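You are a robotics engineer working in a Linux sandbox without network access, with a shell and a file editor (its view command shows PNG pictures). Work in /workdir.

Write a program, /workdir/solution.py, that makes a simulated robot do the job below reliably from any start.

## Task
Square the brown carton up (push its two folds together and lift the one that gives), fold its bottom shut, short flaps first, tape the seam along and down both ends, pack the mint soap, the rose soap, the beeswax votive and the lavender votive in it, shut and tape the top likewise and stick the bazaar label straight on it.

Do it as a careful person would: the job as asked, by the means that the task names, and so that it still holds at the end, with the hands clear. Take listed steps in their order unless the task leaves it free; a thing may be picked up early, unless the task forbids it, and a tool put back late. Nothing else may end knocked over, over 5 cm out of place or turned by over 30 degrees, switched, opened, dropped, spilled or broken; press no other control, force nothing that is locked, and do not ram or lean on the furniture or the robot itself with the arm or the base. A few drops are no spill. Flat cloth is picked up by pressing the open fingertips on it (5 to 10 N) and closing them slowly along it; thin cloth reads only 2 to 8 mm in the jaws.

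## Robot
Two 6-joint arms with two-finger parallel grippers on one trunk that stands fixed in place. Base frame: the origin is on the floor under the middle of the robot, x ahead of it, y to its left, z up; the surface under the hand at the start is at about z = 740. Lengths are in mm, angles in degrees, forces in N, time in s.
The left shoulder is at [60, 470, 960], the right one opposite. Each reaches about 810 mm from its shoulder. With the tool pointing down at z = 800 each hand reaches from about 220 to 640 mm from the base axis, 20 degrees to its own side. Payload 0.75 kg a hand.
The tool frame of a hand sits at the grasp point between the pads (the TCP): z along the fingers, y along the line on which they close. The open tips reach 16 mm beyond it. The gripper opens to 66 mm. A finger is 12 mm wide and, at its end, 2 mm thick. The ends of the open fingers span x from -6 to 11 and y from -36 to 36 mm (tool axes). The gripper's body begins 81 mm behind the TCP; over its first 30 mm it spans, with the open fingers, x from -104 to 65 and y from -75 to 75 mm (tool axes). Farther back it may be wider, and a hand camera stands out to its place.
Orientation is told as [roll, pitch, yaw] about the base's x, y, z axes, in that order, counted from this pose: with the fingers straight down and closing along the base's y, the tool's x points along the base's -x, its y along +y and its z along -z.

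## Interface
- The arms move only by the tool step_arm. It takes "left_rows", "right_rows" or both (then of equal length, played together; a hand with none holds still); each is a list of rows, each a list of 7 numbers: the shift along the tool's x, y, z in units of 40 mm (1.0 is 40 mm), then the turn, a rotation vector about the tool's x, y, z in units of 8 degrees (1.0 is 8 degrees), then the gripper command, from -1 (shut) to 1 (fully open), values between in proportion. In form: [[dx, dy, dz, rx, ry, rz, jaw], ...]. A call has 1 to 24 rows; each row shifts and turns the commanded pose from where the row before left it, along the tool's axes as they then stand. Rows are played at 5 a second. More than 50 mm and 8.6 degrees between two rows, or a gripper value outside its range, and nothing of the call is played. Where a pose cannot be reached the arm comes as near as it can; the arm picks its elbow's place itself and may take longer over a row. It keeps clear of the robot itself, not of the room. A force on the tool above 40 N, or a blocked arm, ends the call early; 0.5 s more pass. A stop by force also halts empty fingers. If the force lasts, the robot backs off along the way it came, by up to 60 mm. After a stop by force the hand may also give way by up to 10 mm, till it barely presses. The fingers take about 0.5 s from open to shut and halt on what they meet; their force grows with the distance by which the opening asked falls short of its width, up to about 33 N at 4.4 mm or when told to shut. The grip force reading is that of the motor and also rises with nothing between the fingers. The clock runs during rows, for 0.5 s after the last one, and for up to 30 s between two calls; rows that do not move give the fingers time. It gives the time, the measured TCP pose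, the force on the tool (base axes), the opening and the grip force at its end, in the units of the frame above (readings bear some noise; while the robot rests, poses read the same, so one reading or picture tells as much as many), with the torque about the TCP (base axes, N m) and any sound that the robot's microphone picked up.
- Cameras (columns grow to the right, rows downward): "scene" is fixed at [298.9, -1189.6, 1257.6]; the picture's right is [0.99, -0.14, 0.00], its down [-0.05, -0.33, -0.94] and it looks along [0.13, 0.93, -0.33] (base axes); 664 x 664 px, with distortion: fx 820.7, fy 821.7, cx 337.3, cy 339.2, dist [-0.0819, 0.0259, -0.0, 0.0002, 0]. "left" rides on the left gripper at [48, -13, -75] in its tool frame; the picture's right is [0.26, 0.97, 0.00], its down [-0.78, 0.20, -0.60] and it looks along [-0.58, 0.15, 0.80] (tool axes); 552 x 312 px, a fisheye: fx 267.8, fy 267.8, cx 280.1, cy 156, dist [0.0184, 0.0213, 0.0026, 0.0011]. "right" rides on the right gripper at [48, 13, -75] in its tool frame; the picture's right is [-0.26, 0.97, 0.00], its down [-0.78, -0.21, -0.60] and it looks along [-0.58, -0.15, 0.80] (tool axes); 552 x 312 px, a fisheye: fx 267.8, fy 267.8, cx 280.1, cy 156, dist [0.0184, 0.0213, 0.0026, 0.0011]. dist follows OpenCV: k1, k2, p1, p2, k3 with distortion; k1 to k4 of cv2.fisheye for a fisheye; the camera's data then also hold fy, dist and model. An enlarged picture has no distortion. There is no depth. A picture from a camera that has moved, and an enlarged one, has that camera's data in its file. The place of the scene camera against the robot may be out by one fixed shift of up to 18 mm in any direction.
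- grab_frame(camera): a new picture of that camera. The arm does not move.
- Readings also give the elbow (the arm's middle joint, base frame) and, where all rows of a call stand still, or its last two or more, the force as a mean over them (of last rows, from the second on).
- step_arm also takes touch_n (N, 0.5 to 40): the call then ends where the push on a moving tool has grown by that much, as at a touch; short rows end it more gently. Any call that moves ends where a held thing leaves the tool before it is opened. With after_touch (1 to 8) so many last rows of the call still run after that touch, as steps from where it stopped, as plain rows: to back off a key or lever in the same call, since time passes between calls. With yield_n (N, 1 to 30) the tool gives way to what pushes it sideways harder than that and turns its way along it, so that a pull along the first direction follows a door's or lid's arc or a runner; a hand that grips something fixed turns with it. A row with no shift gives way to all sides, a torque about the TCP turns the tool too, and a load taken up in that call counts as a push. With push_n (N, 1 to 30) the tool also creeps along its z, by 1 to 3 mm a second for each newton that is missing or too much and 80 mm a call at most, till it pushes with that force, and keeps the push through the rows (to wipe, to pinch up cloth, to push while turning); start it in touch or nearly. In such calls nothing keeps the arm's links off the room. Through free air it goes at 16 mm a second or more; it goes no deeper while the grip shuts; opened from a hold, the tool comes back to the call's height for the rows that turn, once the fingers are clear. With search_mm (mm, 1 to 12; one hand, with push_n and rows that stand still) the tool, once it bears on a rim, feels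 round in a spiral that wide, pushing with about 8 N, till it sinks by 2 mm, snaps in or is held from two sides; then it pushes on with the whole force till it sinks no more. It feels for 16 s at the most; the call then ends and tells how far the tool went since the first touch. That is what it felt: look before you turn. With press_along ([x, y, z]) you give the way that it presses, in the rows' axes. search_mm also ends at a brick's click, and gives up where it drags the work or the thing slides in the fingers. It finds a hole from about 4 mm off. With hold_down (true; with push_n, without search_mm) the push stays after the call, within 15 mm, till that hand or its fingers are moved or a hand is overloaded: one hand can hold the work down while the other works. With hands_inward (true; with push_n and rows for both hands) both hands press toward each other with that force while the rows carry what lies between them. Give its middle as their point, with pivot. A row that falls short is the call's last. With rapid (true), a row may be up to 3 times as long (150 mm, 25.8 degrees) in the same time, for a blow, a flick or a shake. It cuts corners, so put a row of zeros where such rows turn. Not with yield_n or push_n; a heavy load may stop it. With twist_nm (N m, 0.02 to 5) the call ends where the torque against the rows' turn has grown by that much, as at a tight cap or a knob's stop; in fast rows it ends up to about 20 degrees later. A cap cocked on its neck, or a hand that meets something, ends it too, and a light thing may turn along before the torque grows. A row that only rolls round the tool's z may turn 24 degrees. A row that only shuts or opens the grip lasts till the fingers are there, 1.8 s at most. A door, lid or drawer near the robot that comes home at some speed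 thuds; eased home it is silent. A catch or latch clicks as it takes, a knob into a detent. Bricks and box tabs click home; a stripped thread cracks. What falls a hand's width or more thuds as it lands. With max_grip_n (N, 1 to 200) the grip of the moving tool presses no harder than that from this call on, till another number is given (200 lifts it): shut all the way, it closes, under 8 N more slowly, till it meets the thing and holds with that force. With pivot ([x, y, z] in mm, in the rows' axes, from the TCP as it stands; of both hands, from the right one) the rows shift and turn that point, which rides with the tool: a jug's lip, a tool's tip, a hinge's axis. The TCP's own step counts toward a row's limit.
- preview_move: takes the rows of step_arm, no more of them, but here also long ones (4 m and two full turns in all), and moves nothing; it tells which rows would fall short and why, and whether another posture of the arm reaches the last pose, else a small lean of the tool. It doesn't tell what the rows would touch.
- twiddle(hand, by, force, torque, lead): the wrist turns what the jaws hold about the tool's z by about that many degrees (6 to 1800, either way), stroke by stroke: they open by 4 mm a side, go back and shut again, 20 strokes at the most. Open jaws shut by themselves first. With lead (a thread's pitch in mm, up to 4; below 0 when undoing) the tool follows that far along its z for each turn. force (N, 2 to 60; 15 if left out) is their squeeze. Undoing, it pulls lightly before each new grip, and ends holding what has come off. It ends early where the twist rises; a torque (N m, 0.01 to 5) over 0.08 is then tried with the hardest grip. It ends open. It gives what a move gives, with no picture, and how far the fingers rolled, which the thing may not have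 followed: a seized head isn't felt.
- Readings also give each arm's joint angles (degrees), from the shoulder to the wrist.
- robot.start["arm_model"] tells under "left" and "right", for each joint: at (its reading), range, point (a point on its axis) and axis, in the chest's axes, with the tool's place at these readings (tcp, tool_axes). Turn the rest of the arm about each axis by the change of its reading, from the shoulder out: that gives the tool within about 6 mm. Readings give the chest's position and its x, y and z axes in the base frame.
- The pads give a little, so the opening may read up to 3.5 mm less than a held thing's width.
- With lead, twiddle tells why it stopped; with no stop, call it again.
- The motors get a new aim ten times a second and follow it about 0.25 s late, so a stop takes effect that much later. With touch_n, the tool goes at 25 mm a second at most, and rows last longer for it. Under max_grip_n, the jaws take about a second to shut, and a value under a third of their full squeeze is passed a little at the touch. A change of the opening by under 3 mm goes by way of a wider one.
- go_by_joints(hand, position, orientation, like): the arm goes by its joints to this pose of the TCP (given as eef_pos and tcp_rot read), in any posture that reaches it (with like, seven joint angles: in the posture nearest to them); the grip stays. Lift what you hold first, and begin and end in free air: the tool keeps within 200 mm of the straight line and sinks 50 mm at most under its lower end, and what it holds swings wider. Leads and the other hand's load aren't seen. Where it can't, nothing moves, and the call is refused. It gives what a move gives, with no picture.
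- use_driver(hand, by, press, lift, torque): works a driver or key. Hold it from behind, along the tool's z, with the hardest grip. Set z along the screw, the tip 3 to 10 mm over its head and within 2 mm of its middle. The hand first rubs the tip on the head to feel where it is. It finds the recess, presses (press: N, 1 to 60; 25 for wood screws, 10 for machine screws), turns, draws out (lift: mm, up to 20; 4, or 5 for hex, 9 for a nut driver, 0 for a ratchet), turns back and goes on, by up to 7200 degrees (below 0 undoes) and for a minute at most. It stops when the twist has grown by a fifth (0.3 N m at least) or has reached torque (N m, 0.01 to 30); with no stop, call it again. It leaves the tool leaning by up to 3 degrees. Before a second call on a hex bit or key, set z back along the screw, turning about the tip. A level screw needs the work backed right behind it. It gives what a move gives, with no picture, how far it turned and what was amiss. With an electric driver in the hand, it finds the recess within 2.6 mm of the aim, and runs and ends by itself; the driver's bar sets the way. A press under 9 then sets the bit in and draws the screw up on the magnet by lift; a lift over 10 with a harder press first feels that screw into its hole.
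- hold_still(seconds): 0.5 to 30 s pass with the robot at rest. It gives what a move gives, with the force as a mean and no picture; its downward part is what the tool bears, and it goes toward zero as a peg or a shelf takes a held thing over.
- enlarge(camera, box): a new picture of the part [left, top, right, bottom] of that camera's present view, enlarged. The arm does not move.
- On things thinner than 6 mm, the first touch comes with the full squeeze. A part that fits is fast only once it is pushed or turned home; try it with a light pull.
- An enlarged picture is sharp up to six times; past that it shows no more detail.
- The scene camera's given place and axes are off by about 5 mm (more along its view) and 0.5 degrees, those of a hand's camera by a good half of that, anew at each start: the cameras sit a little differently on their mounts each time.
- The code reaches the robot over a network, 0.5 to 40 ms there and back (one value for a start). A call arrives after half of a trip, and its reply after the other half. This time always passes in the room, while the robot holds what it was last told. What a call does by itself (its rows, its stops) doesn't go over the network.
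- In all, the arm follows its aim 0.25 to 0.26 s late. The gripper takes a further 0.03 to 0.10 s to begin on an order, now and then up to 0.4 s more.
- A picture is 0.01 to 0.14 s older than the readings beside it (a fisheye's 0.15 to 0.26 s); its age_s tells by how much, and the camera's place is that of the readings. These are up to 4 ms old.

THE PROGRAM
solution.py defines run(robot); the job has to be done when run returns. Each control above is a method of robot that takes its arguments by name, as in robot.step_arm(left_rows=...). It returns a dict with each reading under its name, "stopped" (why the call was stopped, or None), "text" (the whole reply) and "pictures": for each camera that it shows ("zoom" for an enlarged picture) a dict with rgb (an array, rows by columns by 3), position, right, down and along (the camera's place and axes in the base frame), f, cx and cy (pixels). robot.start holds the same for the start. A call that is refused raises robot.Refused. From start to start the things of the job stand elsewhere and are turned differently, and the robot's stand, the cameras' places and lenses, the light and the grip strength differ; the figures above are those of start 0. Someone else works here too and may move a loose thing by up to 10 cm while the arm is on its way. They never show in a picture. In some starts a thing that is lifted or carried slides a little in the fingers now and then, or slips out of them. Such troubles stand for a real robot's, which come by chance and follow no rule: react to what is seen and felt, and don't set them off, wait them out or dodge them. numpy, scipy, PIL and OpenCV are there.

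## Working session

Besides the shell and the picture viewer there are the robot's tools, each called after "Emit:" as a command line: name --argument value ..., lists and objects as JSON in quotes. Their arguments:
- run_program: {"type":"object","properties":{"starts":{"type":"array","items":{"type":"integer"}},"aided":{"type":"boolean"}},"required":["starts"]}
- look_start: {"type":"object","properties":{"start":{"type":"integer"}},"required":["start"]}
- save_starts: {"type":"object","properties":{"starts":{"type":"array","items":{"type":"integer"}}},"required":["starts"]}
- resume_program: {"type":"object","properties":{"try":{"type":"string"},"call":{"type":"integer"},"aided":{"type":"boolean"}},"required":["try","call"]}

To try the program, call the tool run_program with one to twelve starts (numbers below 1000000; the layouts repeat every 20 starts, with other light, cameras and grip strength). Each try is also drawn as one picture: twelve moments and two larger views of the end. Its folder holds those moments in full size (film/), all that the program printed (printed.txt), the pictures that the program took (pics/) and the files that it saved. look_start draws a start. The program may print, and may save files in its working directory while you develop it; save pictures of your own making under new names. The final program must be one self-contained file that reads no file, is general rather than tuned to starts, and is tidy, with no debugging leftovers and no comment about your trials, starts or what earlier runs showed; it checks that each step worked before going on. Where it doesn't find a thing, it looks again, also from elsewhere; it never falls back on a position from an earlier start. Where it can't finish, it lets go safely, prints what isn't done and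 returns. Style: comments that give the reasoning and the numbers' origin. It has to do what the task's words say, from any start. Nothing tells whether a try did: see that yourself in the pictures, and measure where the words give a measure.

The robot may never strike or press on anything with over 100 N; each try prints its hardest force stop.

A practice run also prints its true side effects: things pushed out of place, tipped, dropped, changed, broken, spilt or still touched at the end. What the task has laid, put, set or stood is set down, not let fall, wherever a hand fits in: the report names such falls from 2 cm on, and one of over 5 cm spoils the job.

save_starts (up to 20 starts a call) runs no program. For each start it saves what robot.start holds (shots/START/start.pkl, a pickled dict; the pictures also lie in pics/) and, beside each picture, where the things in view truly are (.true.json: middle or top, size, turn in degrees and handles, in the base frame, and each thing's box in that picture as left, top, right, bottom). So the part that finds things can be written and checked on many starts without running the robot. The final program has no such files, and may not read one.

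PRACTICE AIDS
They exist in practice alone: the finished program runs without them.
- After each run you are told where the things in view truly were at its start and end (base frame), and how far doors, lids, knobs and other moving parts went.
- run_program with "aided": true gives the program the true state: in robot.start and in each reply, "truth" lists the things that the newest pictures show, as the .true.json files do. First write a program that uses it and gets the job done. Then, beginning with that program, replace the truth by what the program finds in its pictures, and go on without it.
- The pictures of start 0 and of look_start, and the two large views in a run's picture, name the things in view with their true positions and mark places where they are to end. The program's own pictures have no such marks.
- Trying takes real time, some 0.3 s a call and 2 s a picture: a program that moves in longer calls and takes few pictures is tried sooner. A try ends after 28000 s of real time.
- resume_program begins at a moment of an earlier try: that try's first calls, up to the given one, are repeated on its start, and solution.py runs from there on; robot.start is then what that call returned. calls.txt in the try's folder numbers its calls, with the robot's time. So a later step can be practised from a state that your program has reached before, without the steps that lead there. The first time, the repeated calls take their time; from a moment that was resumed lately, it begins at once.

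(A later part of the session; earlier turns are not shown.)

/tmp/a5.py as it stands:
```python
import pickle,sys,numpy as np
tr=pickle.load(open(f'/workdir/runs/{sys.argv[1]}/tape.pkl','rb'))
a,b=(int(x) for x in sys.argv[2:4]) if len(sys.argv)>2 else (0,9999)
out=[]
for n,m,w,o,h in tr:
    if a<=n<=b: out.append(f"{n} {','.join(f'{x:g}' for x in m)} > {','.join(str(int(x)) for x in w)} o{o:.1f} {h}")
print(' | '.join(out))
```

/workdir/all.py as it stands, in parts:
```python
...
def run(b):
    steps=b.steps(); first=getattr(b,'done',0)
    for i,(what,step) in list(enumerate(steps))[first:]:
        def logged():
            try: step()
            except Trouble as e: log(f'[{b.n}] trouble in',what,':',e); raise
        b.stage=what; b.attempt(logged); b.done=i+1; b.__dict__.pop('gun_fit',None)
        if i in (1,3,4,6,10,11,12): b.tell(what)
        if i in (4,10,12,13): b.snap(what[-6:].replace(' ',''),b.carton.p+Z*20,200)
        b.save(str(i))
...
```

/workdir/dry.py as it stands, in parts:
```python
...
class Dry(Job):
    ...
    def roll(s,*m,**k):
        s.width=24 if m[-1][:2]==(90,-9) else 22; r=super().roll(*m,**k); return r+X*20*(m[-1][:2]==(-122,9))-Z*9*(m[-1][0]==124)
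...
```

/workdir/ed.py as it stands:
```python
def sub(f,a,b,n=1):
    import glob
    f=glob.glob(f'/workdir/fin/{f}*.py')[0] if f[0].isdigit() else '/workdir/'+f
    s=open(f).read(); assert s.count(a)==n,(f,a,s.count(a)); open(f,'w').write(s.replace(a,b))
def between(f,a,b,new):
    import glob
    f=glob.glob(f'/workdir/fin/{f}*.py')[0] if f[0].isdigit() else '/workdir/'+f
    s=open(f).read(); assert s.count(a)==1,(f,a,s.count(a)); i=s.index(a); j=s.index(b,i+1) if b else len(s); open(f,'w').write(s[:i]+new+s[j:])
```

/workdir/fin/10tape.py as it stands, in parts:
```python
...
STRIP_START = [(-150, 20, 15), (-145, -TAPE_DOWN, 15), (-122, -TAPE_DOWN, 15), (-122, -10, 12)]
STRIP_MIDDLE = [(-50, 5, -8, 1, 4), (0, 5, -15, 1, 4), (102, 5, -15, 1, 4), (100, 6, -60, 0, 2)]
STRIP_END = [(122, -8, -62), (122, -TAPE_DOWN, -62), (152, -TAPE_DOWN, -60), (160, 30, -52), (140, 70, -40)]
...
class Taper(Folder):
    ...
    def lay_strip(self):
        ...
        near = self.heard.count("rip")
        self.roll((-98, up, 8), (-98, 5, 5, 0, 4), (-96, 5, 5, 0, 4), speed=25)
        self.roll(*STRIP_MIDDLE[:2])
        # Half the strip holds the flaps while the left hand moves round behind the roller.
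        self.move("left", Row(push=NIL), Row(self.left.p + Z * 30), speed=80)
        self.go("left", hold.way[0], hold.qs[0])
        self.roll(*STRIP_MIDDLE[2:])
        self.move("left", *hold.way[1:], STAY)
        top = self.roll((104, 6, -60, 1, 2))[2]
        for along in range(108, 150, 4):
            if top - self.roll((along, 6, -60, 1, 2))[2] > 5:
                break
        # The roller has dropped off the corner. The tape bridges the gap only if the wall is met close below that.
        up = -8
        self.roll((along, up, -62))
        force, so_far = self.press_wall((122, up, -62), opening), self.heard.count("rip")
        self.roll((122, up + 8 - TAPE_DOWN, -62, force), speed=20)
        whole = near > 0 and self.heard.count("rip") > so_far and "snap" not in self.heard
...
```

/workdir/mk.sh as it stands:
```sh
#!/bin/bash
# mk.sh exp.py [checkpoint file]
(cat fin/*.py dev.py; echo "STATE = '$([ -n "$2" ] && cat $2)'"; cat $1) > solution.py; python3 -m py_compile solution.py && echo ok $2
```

```bash
cd /workdir && python3 /tmp/a5.py 084_start9 341 384 | tr '|' '\n' | paste - - | cut -c1-130; cat fin/07goods.py
```

```text
341 -122,-52,15,11.75 > -107,-2,-49 o25.1  	 342 -122,-10,12,11.75 > -104,-4,-8 o24.7 rip, rip 
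 343 -122,-6,10,11.75 > -103,-6,-3 o24.8  	 344 -122,-3,10,11.75 > -103,-4,-1 o25.1  
 345 -122,0,10,11.75 > -103,-5,2 o25.1  	 346 -122,3,10,11.75 > -102,-6,8 o25.1  
 347 -122,6,10,11.75 > -98,-6,13 o25.1 rip 	 348 -122,9,10,11.75 > -95,-8,18 o25.1  
 349 -122,12,10,11.75 > -72,-10,23 o21.7  	 350 -96,5,5,0,4 > -95,0,13 o22.0 rip 
 351 0,5,-15,1,4 > 5,1,14 o22.0 rip, rip, rip 	 356 100,6,-60,0,2 > 106,7,-3 o22.0 rip, rip 
 358 104,6,-60,1,2 > 111,7,-3 o22.0  	 359 108,6,-60,1,2 > 116,7,-3 o22.0  
 360 112,6,-60,1,2 > 120,6,-3 o22.0  	 361 116,6,-60,1,2 > 124,7,-3 o22.0  
 362 120,6,-60,1,2 > 128,7,-3 o22.0  	 363 124,6,-60,1,2 > 132,7,-3 o22.0  
 364 128,6,-60,1,2 > 136,7,-2 o22.0  	 365 132,6,-60,1,2 > 140,7,-3 o22.0  
 366 136,6,-60,1,2 > 144,7,-3 o22.0  	 367 140,6,-60,1,2 > 149,7,-3 o22.0  
 368 144,6,-60,1,2 > 152,7,-3 o22.0  	 369 148,6,-60,1,2 > 156,6,-3 o22.0  
 370 148,-8,-62 > 151,5,-12 o22.0  	 371 122,-8,-62,-3 > 116,4,-16 o22.0  
 372 122,-8,-62,-4.25 > 112,3,-16 o22.0  	 373 122,-8,-62,-5.5 > 109,3,-16 o22.0  
 374 122,-8,-62,-6.75 > 106,4,-15 o22.0  	 375 122,-8,-62,-8 > 106,4,-15 o22.0  
 376 122,-8,-62,-9.25 > 105,4,-15 o22.0  	 377 122,-8,-62,-10.5 > 102,4,-14 o22.2  
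 378 122,-8,-62,-11.75 > 99,3,-15 o22.7  	 379 122,-8,-62,-13 > 96,3,-14 o22.9  
 380 122,-8,-62,-14.25 > 93,4,-14 o23.4 rip 	 381 122,-52,-62,-14.25 > 93,5,-55 o23.4  
 382 140,70,-40 > 145,3,65 o23.3 snap	


# ---------------------------------------------------------------- moving the goods

SEAM = 133.0      # the seam's azimuth at which the right wrist gets the gun over both ends of the carton
PACKING_LEANS = 26, 30      # steeper, the hand does not reach the carton's floor; flatter, it meets the rim
HANDOVER = vec(335, 65, TABLE_Z)      # beside the carton, where both hands reach well
# The hand's lean forward and sideways, its azimuth against the thing's yaw, and how far past the middle it grips.
Grip = namedtuple("Grip", "lean side turn beyond")


def is_soap(name):
    return "soap" in name


def holding(name, place, grip, rise=0.0):
    """The tool's pose as it grips a good at a place: across a soap's width, or round a votive's upper half."""
    R = turn(Z, place[2] + grip.turn) @ turn(X, grip.side) @ aim(0, grip.lean)
    return Row(level(place, TABLE_Z + (24 if is_soap(name) else 30) + rise) + heading(place[2] + grip.turn) * grip.beyond, R)


def footprint(boxes):
    """Points round the edges of boxes, seen from above."""
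    ring = np.array([a + (b - a) * t for a, b in zip(SQUARE, np.roll(SQUARE, -1, 0)) for t in np.arange(0, 1, 0.1)])
    return np.vstack([box.p + (np.clip(ring / norm(ring)[:, None] if box.round else ring, -1, 1) * box.half[:2]) @ box.R.T[:2]
                      for box in boxes])


def apart(points, boxes):
    """The least level distance from each of the points to the upright boxes."""
    return np.min([box_gaps(box._replace(half=box.half + Z * 1000), points) for box in boxes], 0)


class Mover(Finder):
    """Picks the goods up and sets them down."""

    def __init__(self, robot):
        super().__init__(robot)
        self.held = None      # the good in the fingers, with its hand and its grip

    def grip_plan(self, hand, name, leans, odd=False, place=None):
        """(plan, grip) for taking a good with that hand, or (None, None) if the hand finds no room.

        Odd grips lean sideways, go off a soap's middle and open the jaws less, to get by other things.
        """
        options, jaw = {}, 59 if odd else OPEN
        turns, beyond = ((90, -90), (0, -16, 16)) if is_soap(name) else (range(-180, 180, 10 if odd else 15), (0,))
        for grip in product(leans, range(-30, 31, 10) if odd else (0,), turns, beyond if odd else (0,)):
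            row = holding(name, self.places[name] if place is None else place, grip := Grip(*grip))
            if norm(row.p - row.R[:, 2] * HAND - shoulder(hand)) < UPPER + FORE:
                way = [Row(row.p - row.R[:, 2] * 35 + Z * 40, row.R, jaw), row, Row(row.p + Z * 60, row.R)]
                options[grip] = way, -abs(grip.lean - 26) / 6 - abs(grip.side) / 4 - abs(grip.beyond) / 8
        plan = self.choose(hand, options.values(), jaw, (name,), 12)
        if plan is None or plan.gap < (-4 if odd else 3) or plan.worth < -25:
            return None, None
        return plan, next(grip for grip, (way, _) in options.items() if way is plan.way)

    def grip_plans(self, name):
        """The hands' ways to take a good: the plain ones, best first, and then the odd ones."""
        for leans, odd in ((15, 28, 40), False), (range(0, 65, 8), True):
            found = [pair for hand in SIDE if (pair := self.grip_plan(hand, name, leans, odd))[0]]
            yield from sorted(found, key=lambda pair: -pair[0].worth)

    def take(self, name, plan, grip):
        """Grips a good and lifts it. Tells whether it is held; if not, its place is known anew."""
        hand, arm = plan.hand, self.arms[plan.hand]
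        self.park(*set(SIDE) - {hand})
        above = self.begin(plan, f"grip the {name}")[0]
        if self.find(name, [self.look(hand)]) > 15 or norm(arm.p - above.p) > 1:
            return False
        row = holding(name, self.places[name], grip)
        row = Row(row.p, row.R if is_soap(name) else above.R)
        if not self.move(hand, Row(row.p - row.R[:, 2] * 20 + Z * 15, row.R), row, speed=80, may_stop=True):
            self.move(hand, Row(jaw=SHUT), STAY, STAY, max_grip_n=20)
            arm.load = np.array([[*(row.R.T @ (level(self.places[name], TABLE_Z + 15) - row.p)), 42 if is_soap(name) else 31]])
            # The goods are 46 and 48 across: less as the pads give, more if held aslant.
            if 40 < arm.opening < 56 and not self.move(hand, Row(row.p + Z * 60), speed=100, may_stop=True):
                self.forget(name)
                self.held = name, hand, grip
                return True
        arm.load = NO_LOAD
        self.move(hand, Row(jaw=OPEN), STAY, Row(above.p))
        self.find(name)
        return False

    def put(self, name, plan):
        """Sets the held good down at the end of the plan's way and draws the hand back along it."""
        arm = self.arms[plan.hand]
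        *over, down = self.begin(plan, f"set the {name} down")
        self.move(plan.hand, *over[1:], Row(down.p + Z * 8), speed=80)
        self.feel(plan.hand, -Z, 24, lag=2)
        self.move(plan.hand, Row(jaw=arm.opening + 11), STAY, STAY)
        arm.load, self.held = NO_LOAD, None
        self.move(plan.hand, *over[::-1], speed=90)

    def put_aside(self):
        """Sets the held good on a free spot; one that has slipped out is noted as being below the hand."""
        name, hand, grip = self.held
        arm = self.arms[hand]
        place = level(arm.at, 0)
        if arm.opening > 40:
            plan, place = self.setting_plan(hand, name, grip._replace(side=0), [block(self.spot, SEAM, (LONG, WIDE, 1))], False)
            self.put(name, plan)
        arm.load, self.held = NO_LOAD, None
        self.note(name, place)

    def free_spots(self, hand, name, kept_free):
        """Places on the table in that hand's reach, best first: those with room, near where the hands pass things."""
        spots = (CELLS + Z * TABLE_Z)[::4, ::4].reshape(-1, 3)
        things = [box for other, boxes in self.room.items() for box in boxes if other not in ("table", name)]
        things += at_place([block((-150, -17, TABLE_Z), 0, (200, 120, 1))], self.places["tape gun"])      # the hand's room
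        room = np.minimum(apart(spots, things) - 45, apart(spots, kept_free) - 30)
        good = ((room > 0) & (norm((spots - shoulder(hand))[:, :2]) < 630)
                & (spots[:, 0] > self.edges[0] + 42) & (spots[:, 1] < self.edges[1] - 42))
        return spots[good][np.argsort((norm(spots - HANDOVER) / 6 - np.minimum(room, 30))[good])]

    def setting_plan(self, hand, name, grip, kept_free, for_packing):
        """(plan, place) for setting a good down outside those boxes, or (None, None)."""
        for spot in self.free_spots(hand, name, kept_free)[:60]:
            options = []
            for az in range(-180, 180, 15):
                place = vec(*spot[:2], az - grip.turn)
                askew = abs(wrap(az - 75, 180)) * is_soap(name)      # from the way the right hand points there
                if apart(footprint(at_place(GOODS[name].solid, place)), kept_free).min() > 3:
                    options.append(([holding(name, place, grip, 60), holding(name, place, grip)], -askew / 4, place))
            plan = self.choose(hand, [option[:2] for option in options], 58, (name,), 10)
            if plan and plan.gap > 4:
                place = next(place for way, _, place in options if way is plan.way)
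                packing = for_packing and self.grip_plan("right", name, PACKING_LEANS, place=place)[0]
                if not for_packing or packing and packing.worth > 4:
                    return plan, place
        return None, None

    def moving_plans(self, name, kept_free, for_packing):
        for plan, grip in self.grip_plans(name):
            # Held aslant, a good turns square to the pads.
            setting, place = self.setting_plan(plan.hand, name, grip._replace(side=0), kept_free, for_packing)
            if setting:
                return plan, grip, setting, place
        return None

    def relocate(self, name, kept_free, for_packing=False):
        """Sets a good down outside those boxes, and if so asked where the right hand can take it for packing."""
        for _ in range(4):
            plans = self.moving_plans(name, kept_free, for_packing)
            if plans is None:
                return False
            plan, grip, setting, place = plans
            if self.take(name, plan, grip):
                self.put(name, setting)
                self.note(name, place)
                self.find(name, [self.look(plan.hand)])
                return True
        raise Trouble(f"the {name} could not be taken")

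    def clear_away(self, name, kept_free, for_packing=False):
        """Relocates a good; where the hands find no room for that, its neighbours go first."""
        others = [other for other in GOODS if other != name and len(self.places[other]) == 3]
        others.sort(key=lambda other: norm((self.places[other] - self.places[name])[:2]))
        while not self.relocate(name, kept_free, for_packing):
            if not others:
                raise Trouble(f"no way is found to move the {name}")
            wanted = [block(self.places[name], 0, (150, 150, 1), True)] + [block(HANDOVER, 0, (110, 110, 1), True)] * for_packing
            self.relocate(others.pop(0), kept_free + wanted)

    def in_the_way(self, boxes, plans=()):
        """The goods that stand in those boxes or would be brushed by a hand that follows one of the plans."""
        gaps = [self.room.gaps(plan.hand, plan.qs, self.arms[plan.hand].balls(SHUT)) for plan in plans]
        return [name for name in GOODS if name in self.places
                and (apart(footprint(self.room[name]), boxes).min() < 0 or any(each[name].min() < 3 for each in gaps))]
```

```bash
cd /workdir && for a in "084_start7 349 386" "084_start12 330 366" "084_start9 443 479"; do echo $a; python3 /tmp/a5.py $a | tr '|' '\n' | sed 's/^ *//; s/ \+$//' | awk 'NR<=2 || /rip|snap/ || ($2 ~ /^(104|1[1-4][0-9]),6/) || $2 ~ /,-8,-62$/' | cut -d' ' -f2- | paste - - - | cut -c1-150; done
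```

```text
084_start7 349 386
-122,-52,15,14.25 > -111,-1,-57 o22.9	-122,-10,12,14.25 > -108,-1,-17 o23.5 rip	-122,-6,10,14.25 > -107,-1,-11 o23.5 rip
-122,12,10,14.25 > -102,-4,13 o23.5 rip	0,5,-15,1,4 > -2,-3,14 o21.7 rip, rip, rip	100,6,-60,0,2 > 97,2,10 o21.8 rip, rip, rip rip
104,6,-60,1,2 > 100,3,9 o22.1 rip	112,6,-60,1,2 > 109,2,8 o22.2	116,6,-60,1,2 > 113,3,8 o22.2
120,6,-60,1,2 > 127,5,0 o21.8	120,-8,-62 > 127,5,-19 o21.7	122,-8,-62,-6.75 > 123,5,-20 o21.8 rip
122,-52,-62,-14.25 > 112,5,-67 o23.2 rip	140,70,-40 > 145,4,60 o22.8 snap	
084_start12 330 366
-122,-52,15,14.25 > -109,0,-55 o23.3	-122,-10,12,14.25 > -104,-1,-13 o23.9 rip	-122,-6,10,14.25 > -104,-3,-7 o24.0 rip
-122,9,10,14.25 > -100,-3,13 o24.0 rip	-96,5,5,0,4 > -93,-1,16 o21.5 rip	0,5,-15,1,4 > -1,-1,17 o21.5 rip, rip
100,6,-60,0,2 > 100,3,11 o22.2 rip, rip, rip rip	104,6,-60,1,2 > 103,3,10 o22.2	112,6,-60,1,2 > 112,3,10 o22.2
116,6,-60,1,2 > 115,4,10 o22.2	120,6,-60,1,2 > 130,7,-4 o21.8	120,-8,-62 > 127,6,-15 o21.8
122,-8,-62,-8 > 122,6,-16 o22.1 rip	122,-52,-62,-14.25 > 113,7,-63 o23.1 rip	140,70,-40 > 147,6,60 o22.9 snap
084_start9 443 479
-122,-52,15,13 > -103,-5,-50 o24.7	-122,-10,12,13 > -99,-4,-10 o24.9 rip	-122,-6,10,13 > -98,-6,-5 o24.9 rip
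-122,9,10,13 > -96,-8,12 o24.9 rip	0,5,-15,1,4 > 5,0,16 o21.8 rip, rip, rip	100,6,-60,0,2 > 100,2,11 o22.2 rip, rip
104,6,-60,1,2 > 103,3,10 o22.2	112,6,-60,1,2 > 114,5,8 o22.3	116,6,-60,1,2 > 117,5,8 o22.3
120,6,-60,1,2 > 130,6,-2 o21.8	120,-8,-62 > 128,6,-14 o21.9	122,-8,-62,-10.5 > 114,4,-16 o23.2 rip
122,-52,-62,-13 > 107,6,-60 o24.4 rip	140,70,-40 > 148,3,66 o24.3 snap	
```

```bash
cd /workdir && cat > /tmp/e1.py <<'E'
from ed import *
sub('10','(102, 5, -15, 1, 4), (100, 6, -60, 0, 2)]','(90, 5, -15, 1, 4), (88, 6, -60, 0, 2)]')
sub('10','''        top = self.roll((104, 6, -60, 1, 2))[2]
        for along in range(108, 150, 4):''','''        top = max(self.roll((92, 6, -60, 1, 2))[2], 8)
        for along in range(96, 150, 4):''')
E
PYTHONPATH=. python3 /tmp/e1.py; V=1 python3 dry.py 9 | tr '|' '\n' | tail -22; sed -i 's/if i in (1,3,4,6,10,11,12): b.tell(what)/if i in (3,6,11,12): b.tell(what)/' all.py; ./mk.sh all.py
```

```text
 l:set the rose soap down:12/8 az75 lean24 x-0.4 table=-27@3/4 
 MOVE rose 
 r:grip the rose soap:6/5 az75 lean26 x-0.4  flap 3=6@3/7 se soap=-18@3/7 
 r:set the rose soap down:6/1 az-111 lean26 x-0.4 table=-20@7/8  wall 1=-24@7/8  wall 2=-29@7/8  wall 3=-11@7/8  flap 3=6@6/8 nt soap=0@7/8 
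 r:grip the beeswax votive:17/10 az83 lean26 x-0.4  votive=-22@3/7 
 r:set the beeswax votive down:3/-13 az18 lean26 x-0.4 table=-9@7/8  wall 2=-18@7/8  wall 3=-13@7/8  flap 3=-3@4/8 se soap=2@7/8 
 r:grip the lavender votive:29/11 az90 lean26 x-0.4  votive=-22@3/7 
 r:set the lavender votive down:3/-1 az-162 lean26 x-0.4 table=-9@7/8  wall 0=-18@7/8  wall 1=-13@7/8  flap 1=-3@4/8 nt soap=2@7/8 
 l:bend a flap:19/8 az-37 lean88 x1.0  flap 0=-10@14/21 
 r:crease a short flap:20/16 az53 lean10 x-0.2  wall 0=-12@9/11  flap 0=-15@9/11 
 r:bend a flap:13/3 az123 lean87 x-1.0  flap 2=-15@9/21 
 r:crease a short flap:20/14 az-127 lean10 x-0.2  wall 2=-12@9/11  flap 2=-15@9/11 
 l:push the long flaps upright:94/3 az-102 lean60 x-0.9  flap 3=-12@6/13 
 r:push the long flaps upright:80/13 az73 lean60 x-0.9  flap 1=-10@6/13 
 l:bend a flap:8/-4 az-97 lean84 x1.0  flap 0=8@13/20  flap 3=-17@11/20 
 r:bend a flap:18/6 az53 lean88 x1.0  flap 1=-13@15/20 
 l:shut the long flaps:64/14 az-57 lean45 x0.7  flap 0=7@6/7  flap 1=-13@6/7  flap 3=-15@6/7 
 r:grip the tape gun:27/18 az25 lean42 x0.7 ape gun=-18@5/9 
 r:run the tape gun over the carton:41/19 az62 lean40 x-0.6  wall 0=-20@29/41  flap 0=-27@22/41  flap 1=-31@8/41  wall 2=-29@7/41  flap 2=-30@8/41  flap 3=-31@9/41 her arm=-82@25/41 
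 r:lay the tape gun down:45/18 az25 lean42 x0.7  
 l:lay the label on:49/1 az-89 lean75 x0.2  flap 0=-38@7/11  flap 1=-19@7/11  flap 2=-41@5/11  wall 3=2@6/11  flap 3=-46@4/11 nt soap=-5@8/11 se soap=-8@6/11  votive=-20@6/11 her arm=-23@2/11 
 r:rub the label down:47/19 az133 lean15 x-0.3  flap 1=-0@4/6  flap 2=4@5/6  flap 3=-1@4/6
ok
```

Emit:
run_program --starts '[0,1,2,4,5,7,9,12,14,18]' --aided true

```text
start 0: the program ran to its end; ended at 188 s after 90 calls; force stops 0; side effects: none; picture: runs/085_start0/film.png
truly, at the start (base frame, mm): mint soap middle [352.0, 87.0, 753.0], turned 80.0 degrees; brown carton inside top [429.0, -99.0, 818.0], turned -97.0 degrees; rose soap middle [454.0, 107.0, 753.0], turned 168.0 degrees; beeswax votive middle [385.0, 200.0, 758.0], turned 64.0 degrees; lavender votive middle [567.0, 69.0, 758.0], turned 111.0 degrees; bazaar label middle [561.0, 187.0, 815.0], turned -75.0 degrees; brown carton back bottom flap middle [366.0, -242.0, 751.0], turned to 0.0 degrees (shut 90.0, open 0.0); brown carton front bottom flap middle [385.0, -93.0, 742.0], turned to 0.0 degrees (shut 90.0, open 0.0); brown carton left bottom flap middle [393.0, -59.0, 748.0], turned to 0.0 degrees (shut 90.0, open 0.0); brown carton right bottom flap middle [365.0, -277.0, 744.0], turned to -0.0 degrees (shut 90.0, open 0.0); brown carton back wall middle [454.0, -253.0, 751.0], turned to 178.0 degrees (shut 90.0, open 0.0); brown carton left wall middle [477.0, -70.0, 748.0], turned to 2.0 degrees (shut 90.0, open 0.0); brown carton right wall middle [449.0, -288.0, 744.0], turned to 2.0 degrees (shut 90.0, open 0.0); label feeder middle [586.0, 194.0, 777.0], turned -75.0 degrees; brown carton back top flap middle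 [542.0, -265.0, 751.0], turned to 0.0 degrees (shut 90.0, open 0.0); brown carton left top flap middle [562.0, -81.0, 748.0], turned to 0.0 degrees (shut 90.0, open 0.0)
truly, at the end (base frame, mm): brown carton middle [481.0, -91.0, 742.0], turned -98.0 degrees; mint soap middle [352.0, 89.0, 753.0], turned 82.0 degrees; brown carton inside top [437.0, -85.0, 818.0], turned -98.0 degrees; rose soap middle [450.0, 110.0, 753.0], turned 169.0 degrees; beeswax votive middle [385.0, 200.0, 758.0], turned 64.0 degrees; lavender votive middle [567.0, 71.0, 758.0], turned 111.0 degrees; bazaar label middle [561.0, 187.0, 815.0], turned -75.0 degrees; brown carton back bottom flap middle [389.0, -108.0, 893.0], turned to 0.0 degrees (shut 90.0, open 0.0); brown carton right bottom flap middle [380.0, -205.0, 817.0], turned to -0.0 degrees (shut 90.0, open 0.0); brown carton back wall middle [477.0, -120.0, 893.0], turned to 101.4 degrees (shut 90.0, open 0.0); brown carton right wall middle [464.0, -216.0, 817.0], turned to 78.6 degrees (shut 90.0, open 0.0); brown carton back top flap middle [565.0, -132.0, 893.0], turned to 0.0 degrees (shut 90.0, open 0.0); brown carton right top flap middle [548.0, -228.0, 817.0], turned to -0.0 degrees (shut 90.0, open 0.0); brown carton front bottom flap middle [393.0, -79.0, 742.0], turned to 0.0 degrees (shut 90.0, open 0.0); brown carton left bottom flap middle [410.0, 16.0, 817.0], turned to 1.2 degrees (shut 90.0, open 0.0); brown carton left wall middle [494.0, 5.0, 818.0], turned to 78.6 degrees (shut 90.0, open 0.0)
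truly, parts that move: brown carton back bottom flap turns from 90 (shut) to 0 (open) degrees: 0 at the start, 0 to 0 on the way, 0 at the end; brown carton front bottom flap turns from 90 (shut) to 0 (open) degrees: 0 at the start, 0 to 0 on the way, 0 at the end; brown carton left bottom flap turns from 90 (shut) to 0 (open) degrees: 0 at the start, 0 to 1.2 on the way, 1.2 at the end; brown carton right bottom flap turns from 90 (shut) to 0 (open) degrees: -0 at the start, -0 to -0 on the way, -0 at the end; brown carton back wall turns from 90 (shut) to 0 (open) degrees: 178 at the start, 53.7 to 178 on the way, 101.4 at the end; brown carton left wall turns from 90 (shut) to 0 (open) degrees: 2 at the start, 2 to 126.3 on the way, 78.6 at the end; brown carton right wall turns from 90 (shut) to 0 (open) degrees: 2 at the start, 2 to 126.3 on the way, 78.6 at the end; brown carton back top flap turns from 90 (shut) to 0 (open) degrees: 0 at the start, 0 to 0 on the way, 0 at the end

start 1: the program ran to its end; ended at 241 s after 128 calls; force stops 0; side effects: none; picture: runs/085_start1/film.png
truly, at the start (base frame, mm): brown carton middle [381.0, -147.0, 742.0], turned -97.0 degrees; mint soap middle [339.0, 46.0, 753.0], turned 58.0 degrees; brown carton inside top [337.0, -141.0, 818.0], turned -97.0 degrees; rose soap middle [600.0, -125.0, 753.0], turned 38.0 degrees; beeswax votive middle [461.0, 15.0, 758.0], turned 168.0 degrees; lavender votive middle [427.0, 91.0, 758.0], turned 20.0 degrees; bazaar label middle [571.0, 117.0, 815.0], turned -86.0 degrees; brown carton left wall middle [385.0, -112.0, 748.0], turned to 2.0 degrees (shut 90.0, open 0.0); brown carton back wall middle [363.0, -296.0, 751.0], turned to 178.0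 degrees (shut 90.0, open 0.0); brown carton front bottom flap middle [293.0, -136.0, 742.0], turned to 0.0 degrees (shut 90.0, open 0.0); brown carton left bottom flap middle [301.0, -102.0, 748.0], turned to 0.0 degrees (shut 90.0, open 0.0); brown carton front top flap middle [469.0, -158.0, 742.0], turned to 0.0 degrees (shut 90.0, open 0.0); brown carton left top flap middle [470.0, -122.0, 748.0], turned to 0.0 degrees (shut 90.0, open 0.0); brown carton back bottom flap middle [274.0, -285.0, 751.0], turned to 0.0 degrees (shut 90.0, open 0.0); brown carton back top flap middle [451.0, -307.0, 751.0], turned to 0.0 degrees (shut 90.0, open 0.0); label feeder middle [597.0, 119.0, 777.0], turned -86.0 degrees
truly, at the end (base frame, mm): brown carton middle [380.0, -133.0, 742.0], turned -98.0 degrees; mint soap middle [341.0, 55.0, 753.0], turned 63.0 degrees; rose soap middle [519.0, -623.0, 753.0], turned 165.0 degrees; beeswax votive middle [467.0, 35.0, 758.0], turned 169.0 degrees; lavender votive middle [334.0, 162.0, 758.0], turned 6.0 degrees; bazaar label middle [571.0, 117.0, 815.0], turned -86.0 degrees; brown carton back bottom flap middle [289.0, -146.0, 893.0], turned to 0.0 degrees (shut 90.0, open 0.0); brown carton right bottom flap middle [279.0, -245.0, 817.0], turned to -0.0 degrees (shut 90.0, open 0.0); brown carton back wall middle [377.0, -159.0, 893.0], turned to 100.0 degrees (shut 90.0, open 0.0); brown carton right wall middle [363.0, -257.0, 817.0], turned to 80.0 degrees (shut 90.0, open 0.0); brown carton back top flap middle [465.0, -171.0, 893.0], turned to 0.0 degrees (shut 90.0, open 0.0); brown carton right top flap middle [448.0, -268.0, 817.0], turned to -0.0 degrees (shut 90.0, open 0.0); brown carton front bottom flap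 middle [292.0, -121.0, 742.0], turned to 0.2 degrees (shut 90.0, open 0.0); brown carton left bottom flap middle [310.0, -23.0, 818.0], turned to 0.0 degrees (shut 90.0, open 0.0); brown carton left wall middle [394.0, -35.0, 818.0], turned to 80.0 degrees (shut 90.0, open 0.0); brown carton left top flap middle [478.0, -47.0, 818.0], turned to 0.1 degrees (shut 90.0, open 0.0)
truly, parts that move: brown carton left wall turns from 90 (shut) to 0 (open) degrees: 2 at the start, 2 to 127.7 on the way, 80 at the end; brown carton back wall turns from 90 (shut) to 0 (open) degrees: 178 at the start, 52.3 to 178 on the way, 100 at the end; brown carton front bottom flap turns from 90 (shut) to 0 (open) degrees: 0 at the start, 0 to 0.2 on the way, 0.2 at the end; brown carton left bottom flap turns from 90 (shut) to 0 (open) degrees: 0 at the start, 0 to 0 on the way, 0 at the end; brown carton front top flap turns from 90 (shut) to 0 (open) degrees: 0 at the start, 0 to 0.1 on the way, 0.1 at the end; brown carton left top flap turns from 90 (shut) to 0 (open) degrees: 0 at the start, 0 to 0.1 on the way, 0.1 at the end; brown carton back bottom flap turns from 90 (shut) to 0 (open) degrees: 0 at the start, 0 to 0 on the way, 0 at the end; brown carton back top flap turns from 90 (shut) to 0 (open) degrees: 0 at the start, 0 to 0 on the way, 0 at the end

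start 2: the program ran to its end; ended at 210 s after 111 calls; force stops 0; side effects: none; picture: runs/085_start2/film.png
truly, at the start (base frame, mm): mint soap middle [350.0, 62.0, 753.0], turned 69.0 degrees; brown carton inside top [445.0, -126.0, 818.0], turned -109.0 degrees; rose soap middle [384.0, 198.0, 753.0], turned 153.0 degrees; beeswax votive middle [492.0, 93.0, 758.0], turned -67.0 degrees; lavender votive middle [605.0, 75.0, 758.0], turned 20.0 degrees; bazaar label middle [592.0, 201.0, 815.0], turned -86.0 degrees; brown carton front bottom flap middle [403.0, -112.0, 742.0], turned to 0.0 degrees (shut 90.0, open 0.0); brown carton left bottom flap middle [418.0, -80.0, 748.0], turned to 0.0 degrees (shut 90.0, open 0.0); brown carton back bottom flap middle [355.0, -254.0, 751.0], turned to 0.0 degrees (shut 90.0, open 0.0); brown carton left wall middle [498.0, -107.0, 748.0], turned to 2.0 degrees (shut 90.0, open 0.0); brown carton right bottom flap middle [347.0, -288.0, 744.0], turned to -0.0 degrees (shut 90.0, open 0.0); brown carton back wall middle [439.0, -282.0, 751.0], turned to 178.0 degrees (shut 90.0, open 0.0); brown carton right wall middle [428.0, -316.0, 744.0], turned to 2.0 degrees (shut 90.0, open 0.0); brown carton left top flap middle [579.0, -134.0, 748.0], turned to 0.0 degrees (shut 90.0, open 0.0); brown carton front top flap middle [571.0, -169.0, 742.0], turned to 0.0 degrees (shut 90.0, open 0.0); brown carton back top flap middle [523.0, -311.0, 751.0], turned to 0.0 degrees (shut 90.0, open 0.0)
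truly, at the end (base frame, mm): brown carton middle [499.0, -111.0, 742.0], turned -108.0 degrees; mint soap middle [350.0, 62.0, 753.0], turned 69.0 degrees; brown carton inside top [457.0, -97.0, 818.0], turned -108.0 degrees; rose soap middle [384.0, 198.0, 753.0], turned 153.0 degrees; beeswax votive middle [463.0, 135.0, 758.0], turned -53.0 degrees; lavender votive middle [605.0, 75.0, 758.0], turned 20.0 degrees; bazaar label middle [592.0, 201.0, 815.0], turned -86.0 degrees; brown carton back bottom flap middle [407.0, -109.0, 893.0], turned to 0.0 degrees (shut 90.0, open 0.0); brown carton right bottom flap middle [380.0, -204.0, 817.0], turned to -0.0 degrees (shut 90.0, open 0.0); brown carton back wall middle [491.0, -137.0, 893.0], turned to 100.4 degrees (shut 90.0, open 0.0); brown carton right wall middle [460.0, -231.0, 817.0], turned to 79.6 degrees (shut 90.0, open 0.0); brown carton back top flap middle [575.0, -165.0, 893.0], turned to 0.0 degrees (shut 90.0, open 0.0); brown carton right top flap middle [541.0, -257.0, 817.0], turned to -0.0 degrees (shut 90.0, open 0.0); brown carton front bottom flap middle [415.0, -84.0, 742.0], turned to 0.1 degrees (shut 90.0, open 0.0); brown carton left bottom flap middle [450.0, 9.0, 818.0], turned to 0.0 degrees (shut 90.0, open 0.0); brown carton left wall middle [530.0, -18.0, 818.0], turned to 79.6 degrees (shut 90.0, open 0.0)
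truly, parts that move: brown carton front bottom flap turns from 90 (shut) to 0 (open) degrees: 0 at the start, 0 to 0.1 on the way, 0.1 at the end; brown carton left bottom flap turns from 90 (shut) to 0 (open) degrees: 0 at the start, 0 to 0 on the way, 0 at the end; brown carton back bottom flap turns from 90 (shut) to 0 (open) degrees: 0 at the start, 0 to 0 on the way, 0 at the end; brown carton left wall turns from 90 (shut) to 0 (open) degrees: 2 at the start, 2 to 127 on the way, 79.6 at the end; brown carton right bottom flap turns from 90 (shut) to 0 (open) degrees: -0 at the start, -0 to -0 on the way, -0 at the end; brown carton back wall turns from 90 (shut) to 0 (open) degrees: 178 at the start, 53 to 178 on the way, 100.4 at the end; brown carton right wall turns from 90 (shut) to 0 (open) degrees: 2 at the start, 2 to 127 on the way, 79.6 at the end; brown carton left top flap turns from 90 (shut) to 0 (open) degrees: 0 at the start, 0 to 0 on the way, 0 at the end

start 4: the program ran to its end; ended at 259 s after 155 calls; force stops 0; side effects: none; picture: runs/085_start4/film.png
truly, at the start (base frame, mm): brown carton middle [424.0, -181.0, 742.0], turned -81.0 degrees; mint soap middle [400.0, 5.0, 753.0], turned -169.0 degrees; brown carton inside top [379.0, -188.0, 818.0], turned -81.0 degrees; rose soap middle [498.0, 144.0, 753.0], turned 17.0 degrees; beeswax votive middle [362.0, 176.0, 758.0], turned 75.0 degrees; lavender votive middle [588.0, -55.0, 758.0], turned 166.0 degrees; bazaar label middle [591.0, 126.0, 815.0], turned -84.0 degrees; brown carton left bottom flap middle [334.0, -159.0, 748.0], turned to 0.0 degrees (shut 90.0, open 0.0); brown carton front bottom flap middle [336.0, -194.0, 742.0], turned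 to 0.0 degrees (shut 90.0, open 0.0); brown carton left wall middle [418.0, -146.0, 748.0], turned to 2.0 degrees (shut 90.0, open 0.0); brown carton back bottom flap middle [358.0, -342.0, 751.0], turned to 0.0 degrees (shut 90.0, open 0.0); brown carton back wall middle [446.0, -329.0, 751.0], turned to 178.0 degrees (shut 90.0, open 0.0); brown carton right bottom flap middle [367.0, -377.0, 744.0], turned to -0.0 degrees (shut 90.0, open 0.0); brown carton left top flap middle [502.0, -134.0, 748.0], turned to 0.0 degrees (shut 90.0, open 0.0); brown carton front top flap middle [511.0, -168.0, 742.0], turned to 0.0 degrees (shut 90.0, open 0.0); brown carton back top flap middle [534.0, -316.0, 751.0], turned to 0.0 degrees (shut 90.0, open 0.0)
truly, at the end (base frame, mm): brown carton middle [426.0, -173.0, 742.0], turned -84.0 degrees; mint soap middle [408.0, 106.0, 753.0], turned 167.0 degrees; rose soap middle [464.0, 177.0, 753.0], turned -13.0 degrees; beeswax votive middle [362.0, 176.0, 758.0], turned 75.0 degrees; lavender votive middle [587.0, -620.0, 758.0], turned 150.0 degrees; bazaar label middle [591.0, 126.0, 815.0], turned -84.0 degrees; brown carton back bottom flap middle [341.0, -212.0, 893.0], turned to 0.0 degrees (shut 90.0, open 0.0); brown carton back wall middle [429.0, -202.0, 893.0], turned to 101.4 degrees (shut 90.0, open 0.0); brown carton right bottom flap middle [355.0, -308.0, 817.0], turned to -0.0 degrees (shut 90.0, open 0.0); brown carton right wall middle [440.0, -299.0, 817.0], turned to 78.6 degrees (shut 90.0, open 0.0); brown carton back top flap middle [518.0, -192.0, 893.0], turned to 0.0 degrees (shut 90.0, open 0.0); brown carton left bottom flap middle [331.0, -85.0, 818.0], turned to 0.0 degrees (shut 90.0,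 open 0.0); brown carton front bottom flap middle [338.0, -182.0, 742.0], turned to 0.1 degrees (shut 90.0, open 0.0); brown carton right top flap middle [524.0, -289.0, 817.0], turned to -0.0 degrees (shut 90.0, open 0.0); brown carton left wall middle [415.0, -76.0, 818.0], turned to 78.6 degrees (shut 90.0, open 0.0); brown carton left top flap middle [500.0, -67.0, 818.0], turned to 0.0 degrees (shut 90.0, open 0.0)
truly, parts that move: brown carton left bottom flap turns from 90 (shut) to 0 (open) degrees: 0 at the start, 0 to 0 on the way, 0 at the end; brown carton front bottom flap turns from 90 (shut) to 0 (open) degrees: 0 at the start, 0 to 0.1 on the way, 0.1 at the end; brown carton left wall turns from 90 (shut) to 0 (open) degrees: 2 at the start, 2 to 126.4 on the way, 78.6 at the end; brown carton back bottom flap turns from 90 (shut) to 0 (open) degrees: 0 at the start, 0 to 0 on the way, 0 at the end; brown carton back wall turns from 90 (shut) to 0 (open) degrees: 178 at the start, 53.6 to 178 on the way, 101.4 at the end; brown carton right bottom flap turns from 90 (shut) to 0 (open) degrees: -0 at the start, -0 to -0 on the way, -0 at the end; brown carton left top flap turns from 90 (shut) to 0 (open) degrees: 0 at the start, 0 to 0 on the way, 0 at the end; brown carton front top flap turns from 90 (shut) to 0 (open) degrees: 0 at the start, 0 to 0.1 on the way, 0.1 at the end

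start 5: the program ran to its end; ended at 184 s after 87 calls; force stops 0; side effects: none; picture: runs/085_start5/film.png
truly, at the start (base frame, mm): brown carton middle [430.0, -169.0, 742.0], turned -91.0 degrees; mint soap middle [305.0, 54.0, 753.0], turned 81.0 degrees; brown carton inside top [386.0, -168.0, 818.0], turned -91.0 degrees; rose soap middle [446.0, 185.0, 753.0], turned 91.0 degrees; beeswax votive middle [422.0, 37.0, 758.0], turned -78.0 degrees; lavender votive middle [557.0, -18.0, 758.0], turned 31.0 degrees; bazaar label middle [574.0, 112.0, 815.0], turned -99.0 degrees; brown carton left bottom flap middle [346.0, -132.0, 748.0], turned to 0.0 degrees (shut 90.0, open 0.0); brown carton front bottom flap middle [341.0, -167.0, 742.0], turned to 0.0 degrees (shut 90.0, open 0.0); brown carton left wall middle [431.0, -134.0, 748.0], turned to 2.0 degrees (shut 90.0, open 0.0); brown carton back bottom flap middle [338.0, -317.0, 751.0], turned to 0.0 degrees (shut 90.0, open 0.0); brown carton left top flap middle [516.0, -136.0, 748.0], turned to 0.0 degrees (shut 90.0, open 0.0); brown carton back wall middle [426.0, -319.0, 751.0], turned to 178.0 degrees (shut 90.0, open 0.0); brown carton front top flap middle [519.0, -172.0, 742.0], turned to 0.0 degrees (shut 90.0, open 0.0); label feeder middle [599.0, 108.0, 777.0], turned -99.0 degrees; brown carton right bottom flap middle [341.0, -352.0, 744.0], turned to -0.0 degrees (shut 90.0, open 0.0)
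truly, at the end (base frame, mm): brown carton middle [434.0, -159.0, 742.0], turned -92.0 degrees; mint soap middle [305.0, 54.0, 753.0], turned 81.0 degrees; rose soap middle [446.0, 185.0, 753.0], turned 91.0 degrees; beeswax votive middle [420.0, 40.0, 758.0], turned -78.0 degrees; lavender votive middle [562.0, 3.0, 758.0], turned 34.0 degrees; bazaar label middle [574.0, 112.0, 815.0], turned -99.0 degrees; brown carton back bottom flap middle [344.0, -185.0, 893.0], turned to 0.0 degrees (shut 90.0, open 0.0); brown carton right bottom flap middle [345.0, -283.0, 817.0], turned to -0.0 degrees (shut 90.0, open 0.0); brown carton back wall middle [433.0, -188.0, 893.0], turned to 101.1 degrees (shut 90.0, open 0.0); brown carton right wall middle [430.0, -285.0, 817.0], turned to 78.9 degrees (shut 90.0, open 0.0); brown carton back top flap middle [522.0, -190.0, 893.0], turned to 0.0 degrees (shut 90.0, open 0.0); brown carton right top flap middle [515.0, -288.0, 817.0], turned to -0.0 degrees (shut 90.0, open 0.0); brown carton left bottom flap middle [352.0, -59.0, 818.0], turned to 0.0 degrees (shut 90.0, open 0.0); brown carton front bottom flap middle [345.0, -156.0, 742.0], turned to 0.0 degrees (shut 90.0, open 0.0); brown carton left wall middle [437.0, -62.0, 818.0], turned to 78.9 degrees (shut 90.0, open 0.0); brown carton left top flap middle [522.0, -65.0, 817.0], turned to 1.4 degrees (shut 90.0, open 0.0)
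truly, parts that move: brown carton left bottom flap turns from 90 (shut) to 0 (open) degrees: 0 at the start, 0 to 0 on the way, 0 at the end; brown carton front bottom flap turns from 90 (shut) to 0 (open) degrees: 0 at the start, 0 to 0 on the way, 0 at the end; brown carton left wall turns from 90 (shut) to 0 (open) degrees: 2 at the start, 2 to 126.4 on the way, 78.9 at the end; brown carton back bottom flap turns from 90 (shut) to 0 (open) degrees: 0 at the start, 0 to 0 on the way, 0 at the end; brown carton left top flap turns from 90 (shut) to 0 (open) degrees: 0 at the start, 0 to 1.4 on the way, 1.4 at the end; brown carton back wall turns from 90 (shut) to 0 (open) degrees: 178 at the start, 53.6 to 178 on the way, 101.1 at the end; brown carton front top flap turns from 90 (shut) to 0 (open) degrees: 0 at the start, 0 to 0.5 on the way, 0.5 at the end; brown carton right bottom flap turns from 90 (shut) to 0 (open) degrees: -0 at the start, -0 to -0 on the way, -0 at the end

start 7: the program ran to its end; ended at 211 s after 107 calls; force stops 0; side effects: none; picture: runs/085_start7/film.png
truly, at the start (base frame, mm): brown carton middle [423.0, -139.0, 742.0], turned -78.0 degrees; mint soap middle [397.0, 140.0, 753.0], turned -68.0 degrees; brown carton inside top [379.0, -148.0, 818.0], turned -78.0 degrees; rose soap middle [605.0, 219.0, 753.0], turned 108.0 degrees; beeswax votive middle [394.0, 236.0, 758.0], turned -138.0 degrees; lavender votive middle [431.0, 33.0, 758.0], turned -157.0 degrees; bazaar label middle [535.0, 99.0, 815.0], turned -101.0 degrees; brown carton left bottom flap middle [333.0, -122.0, 748.0], turned to 0.0 degrees (shut 90.0, open 0.0); brown carton front bottom flap middle [336.0, -157.0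, 742.0], turned to 0.0 degrees (shut 90.0, open 0.0); brown carton left wall middle [416.0, -105.0, 748.0], turned to 2.0 degrees (shut 90.0, open 0.0); brown carton back bottom flap middle [367.0, -304.0, 751.0], turned to 0.0 degrees (shut 90.0, open 0.0); brown carton back wall middle [454.0, -286.0, 751.0], turned to 178.0 degrees (shut 90.0, open 0.0); brown carton left top flap middle [499.0, -87.0, 748.0], turned to 0.0 degrees (shut 90.0, open 0.0); brown carton front top flap middle [510.0, -121.0, 742.0], turned to 0.0 degrees (shut 90.0, open 0.0); brown carton back top flap middle [541.0, -267.0, 751.0], turned to 0.0 degrees (shut 90.0, open 0.0); label feeder middle [560.0, 94.0, 777.0], turned -101.0 degrees
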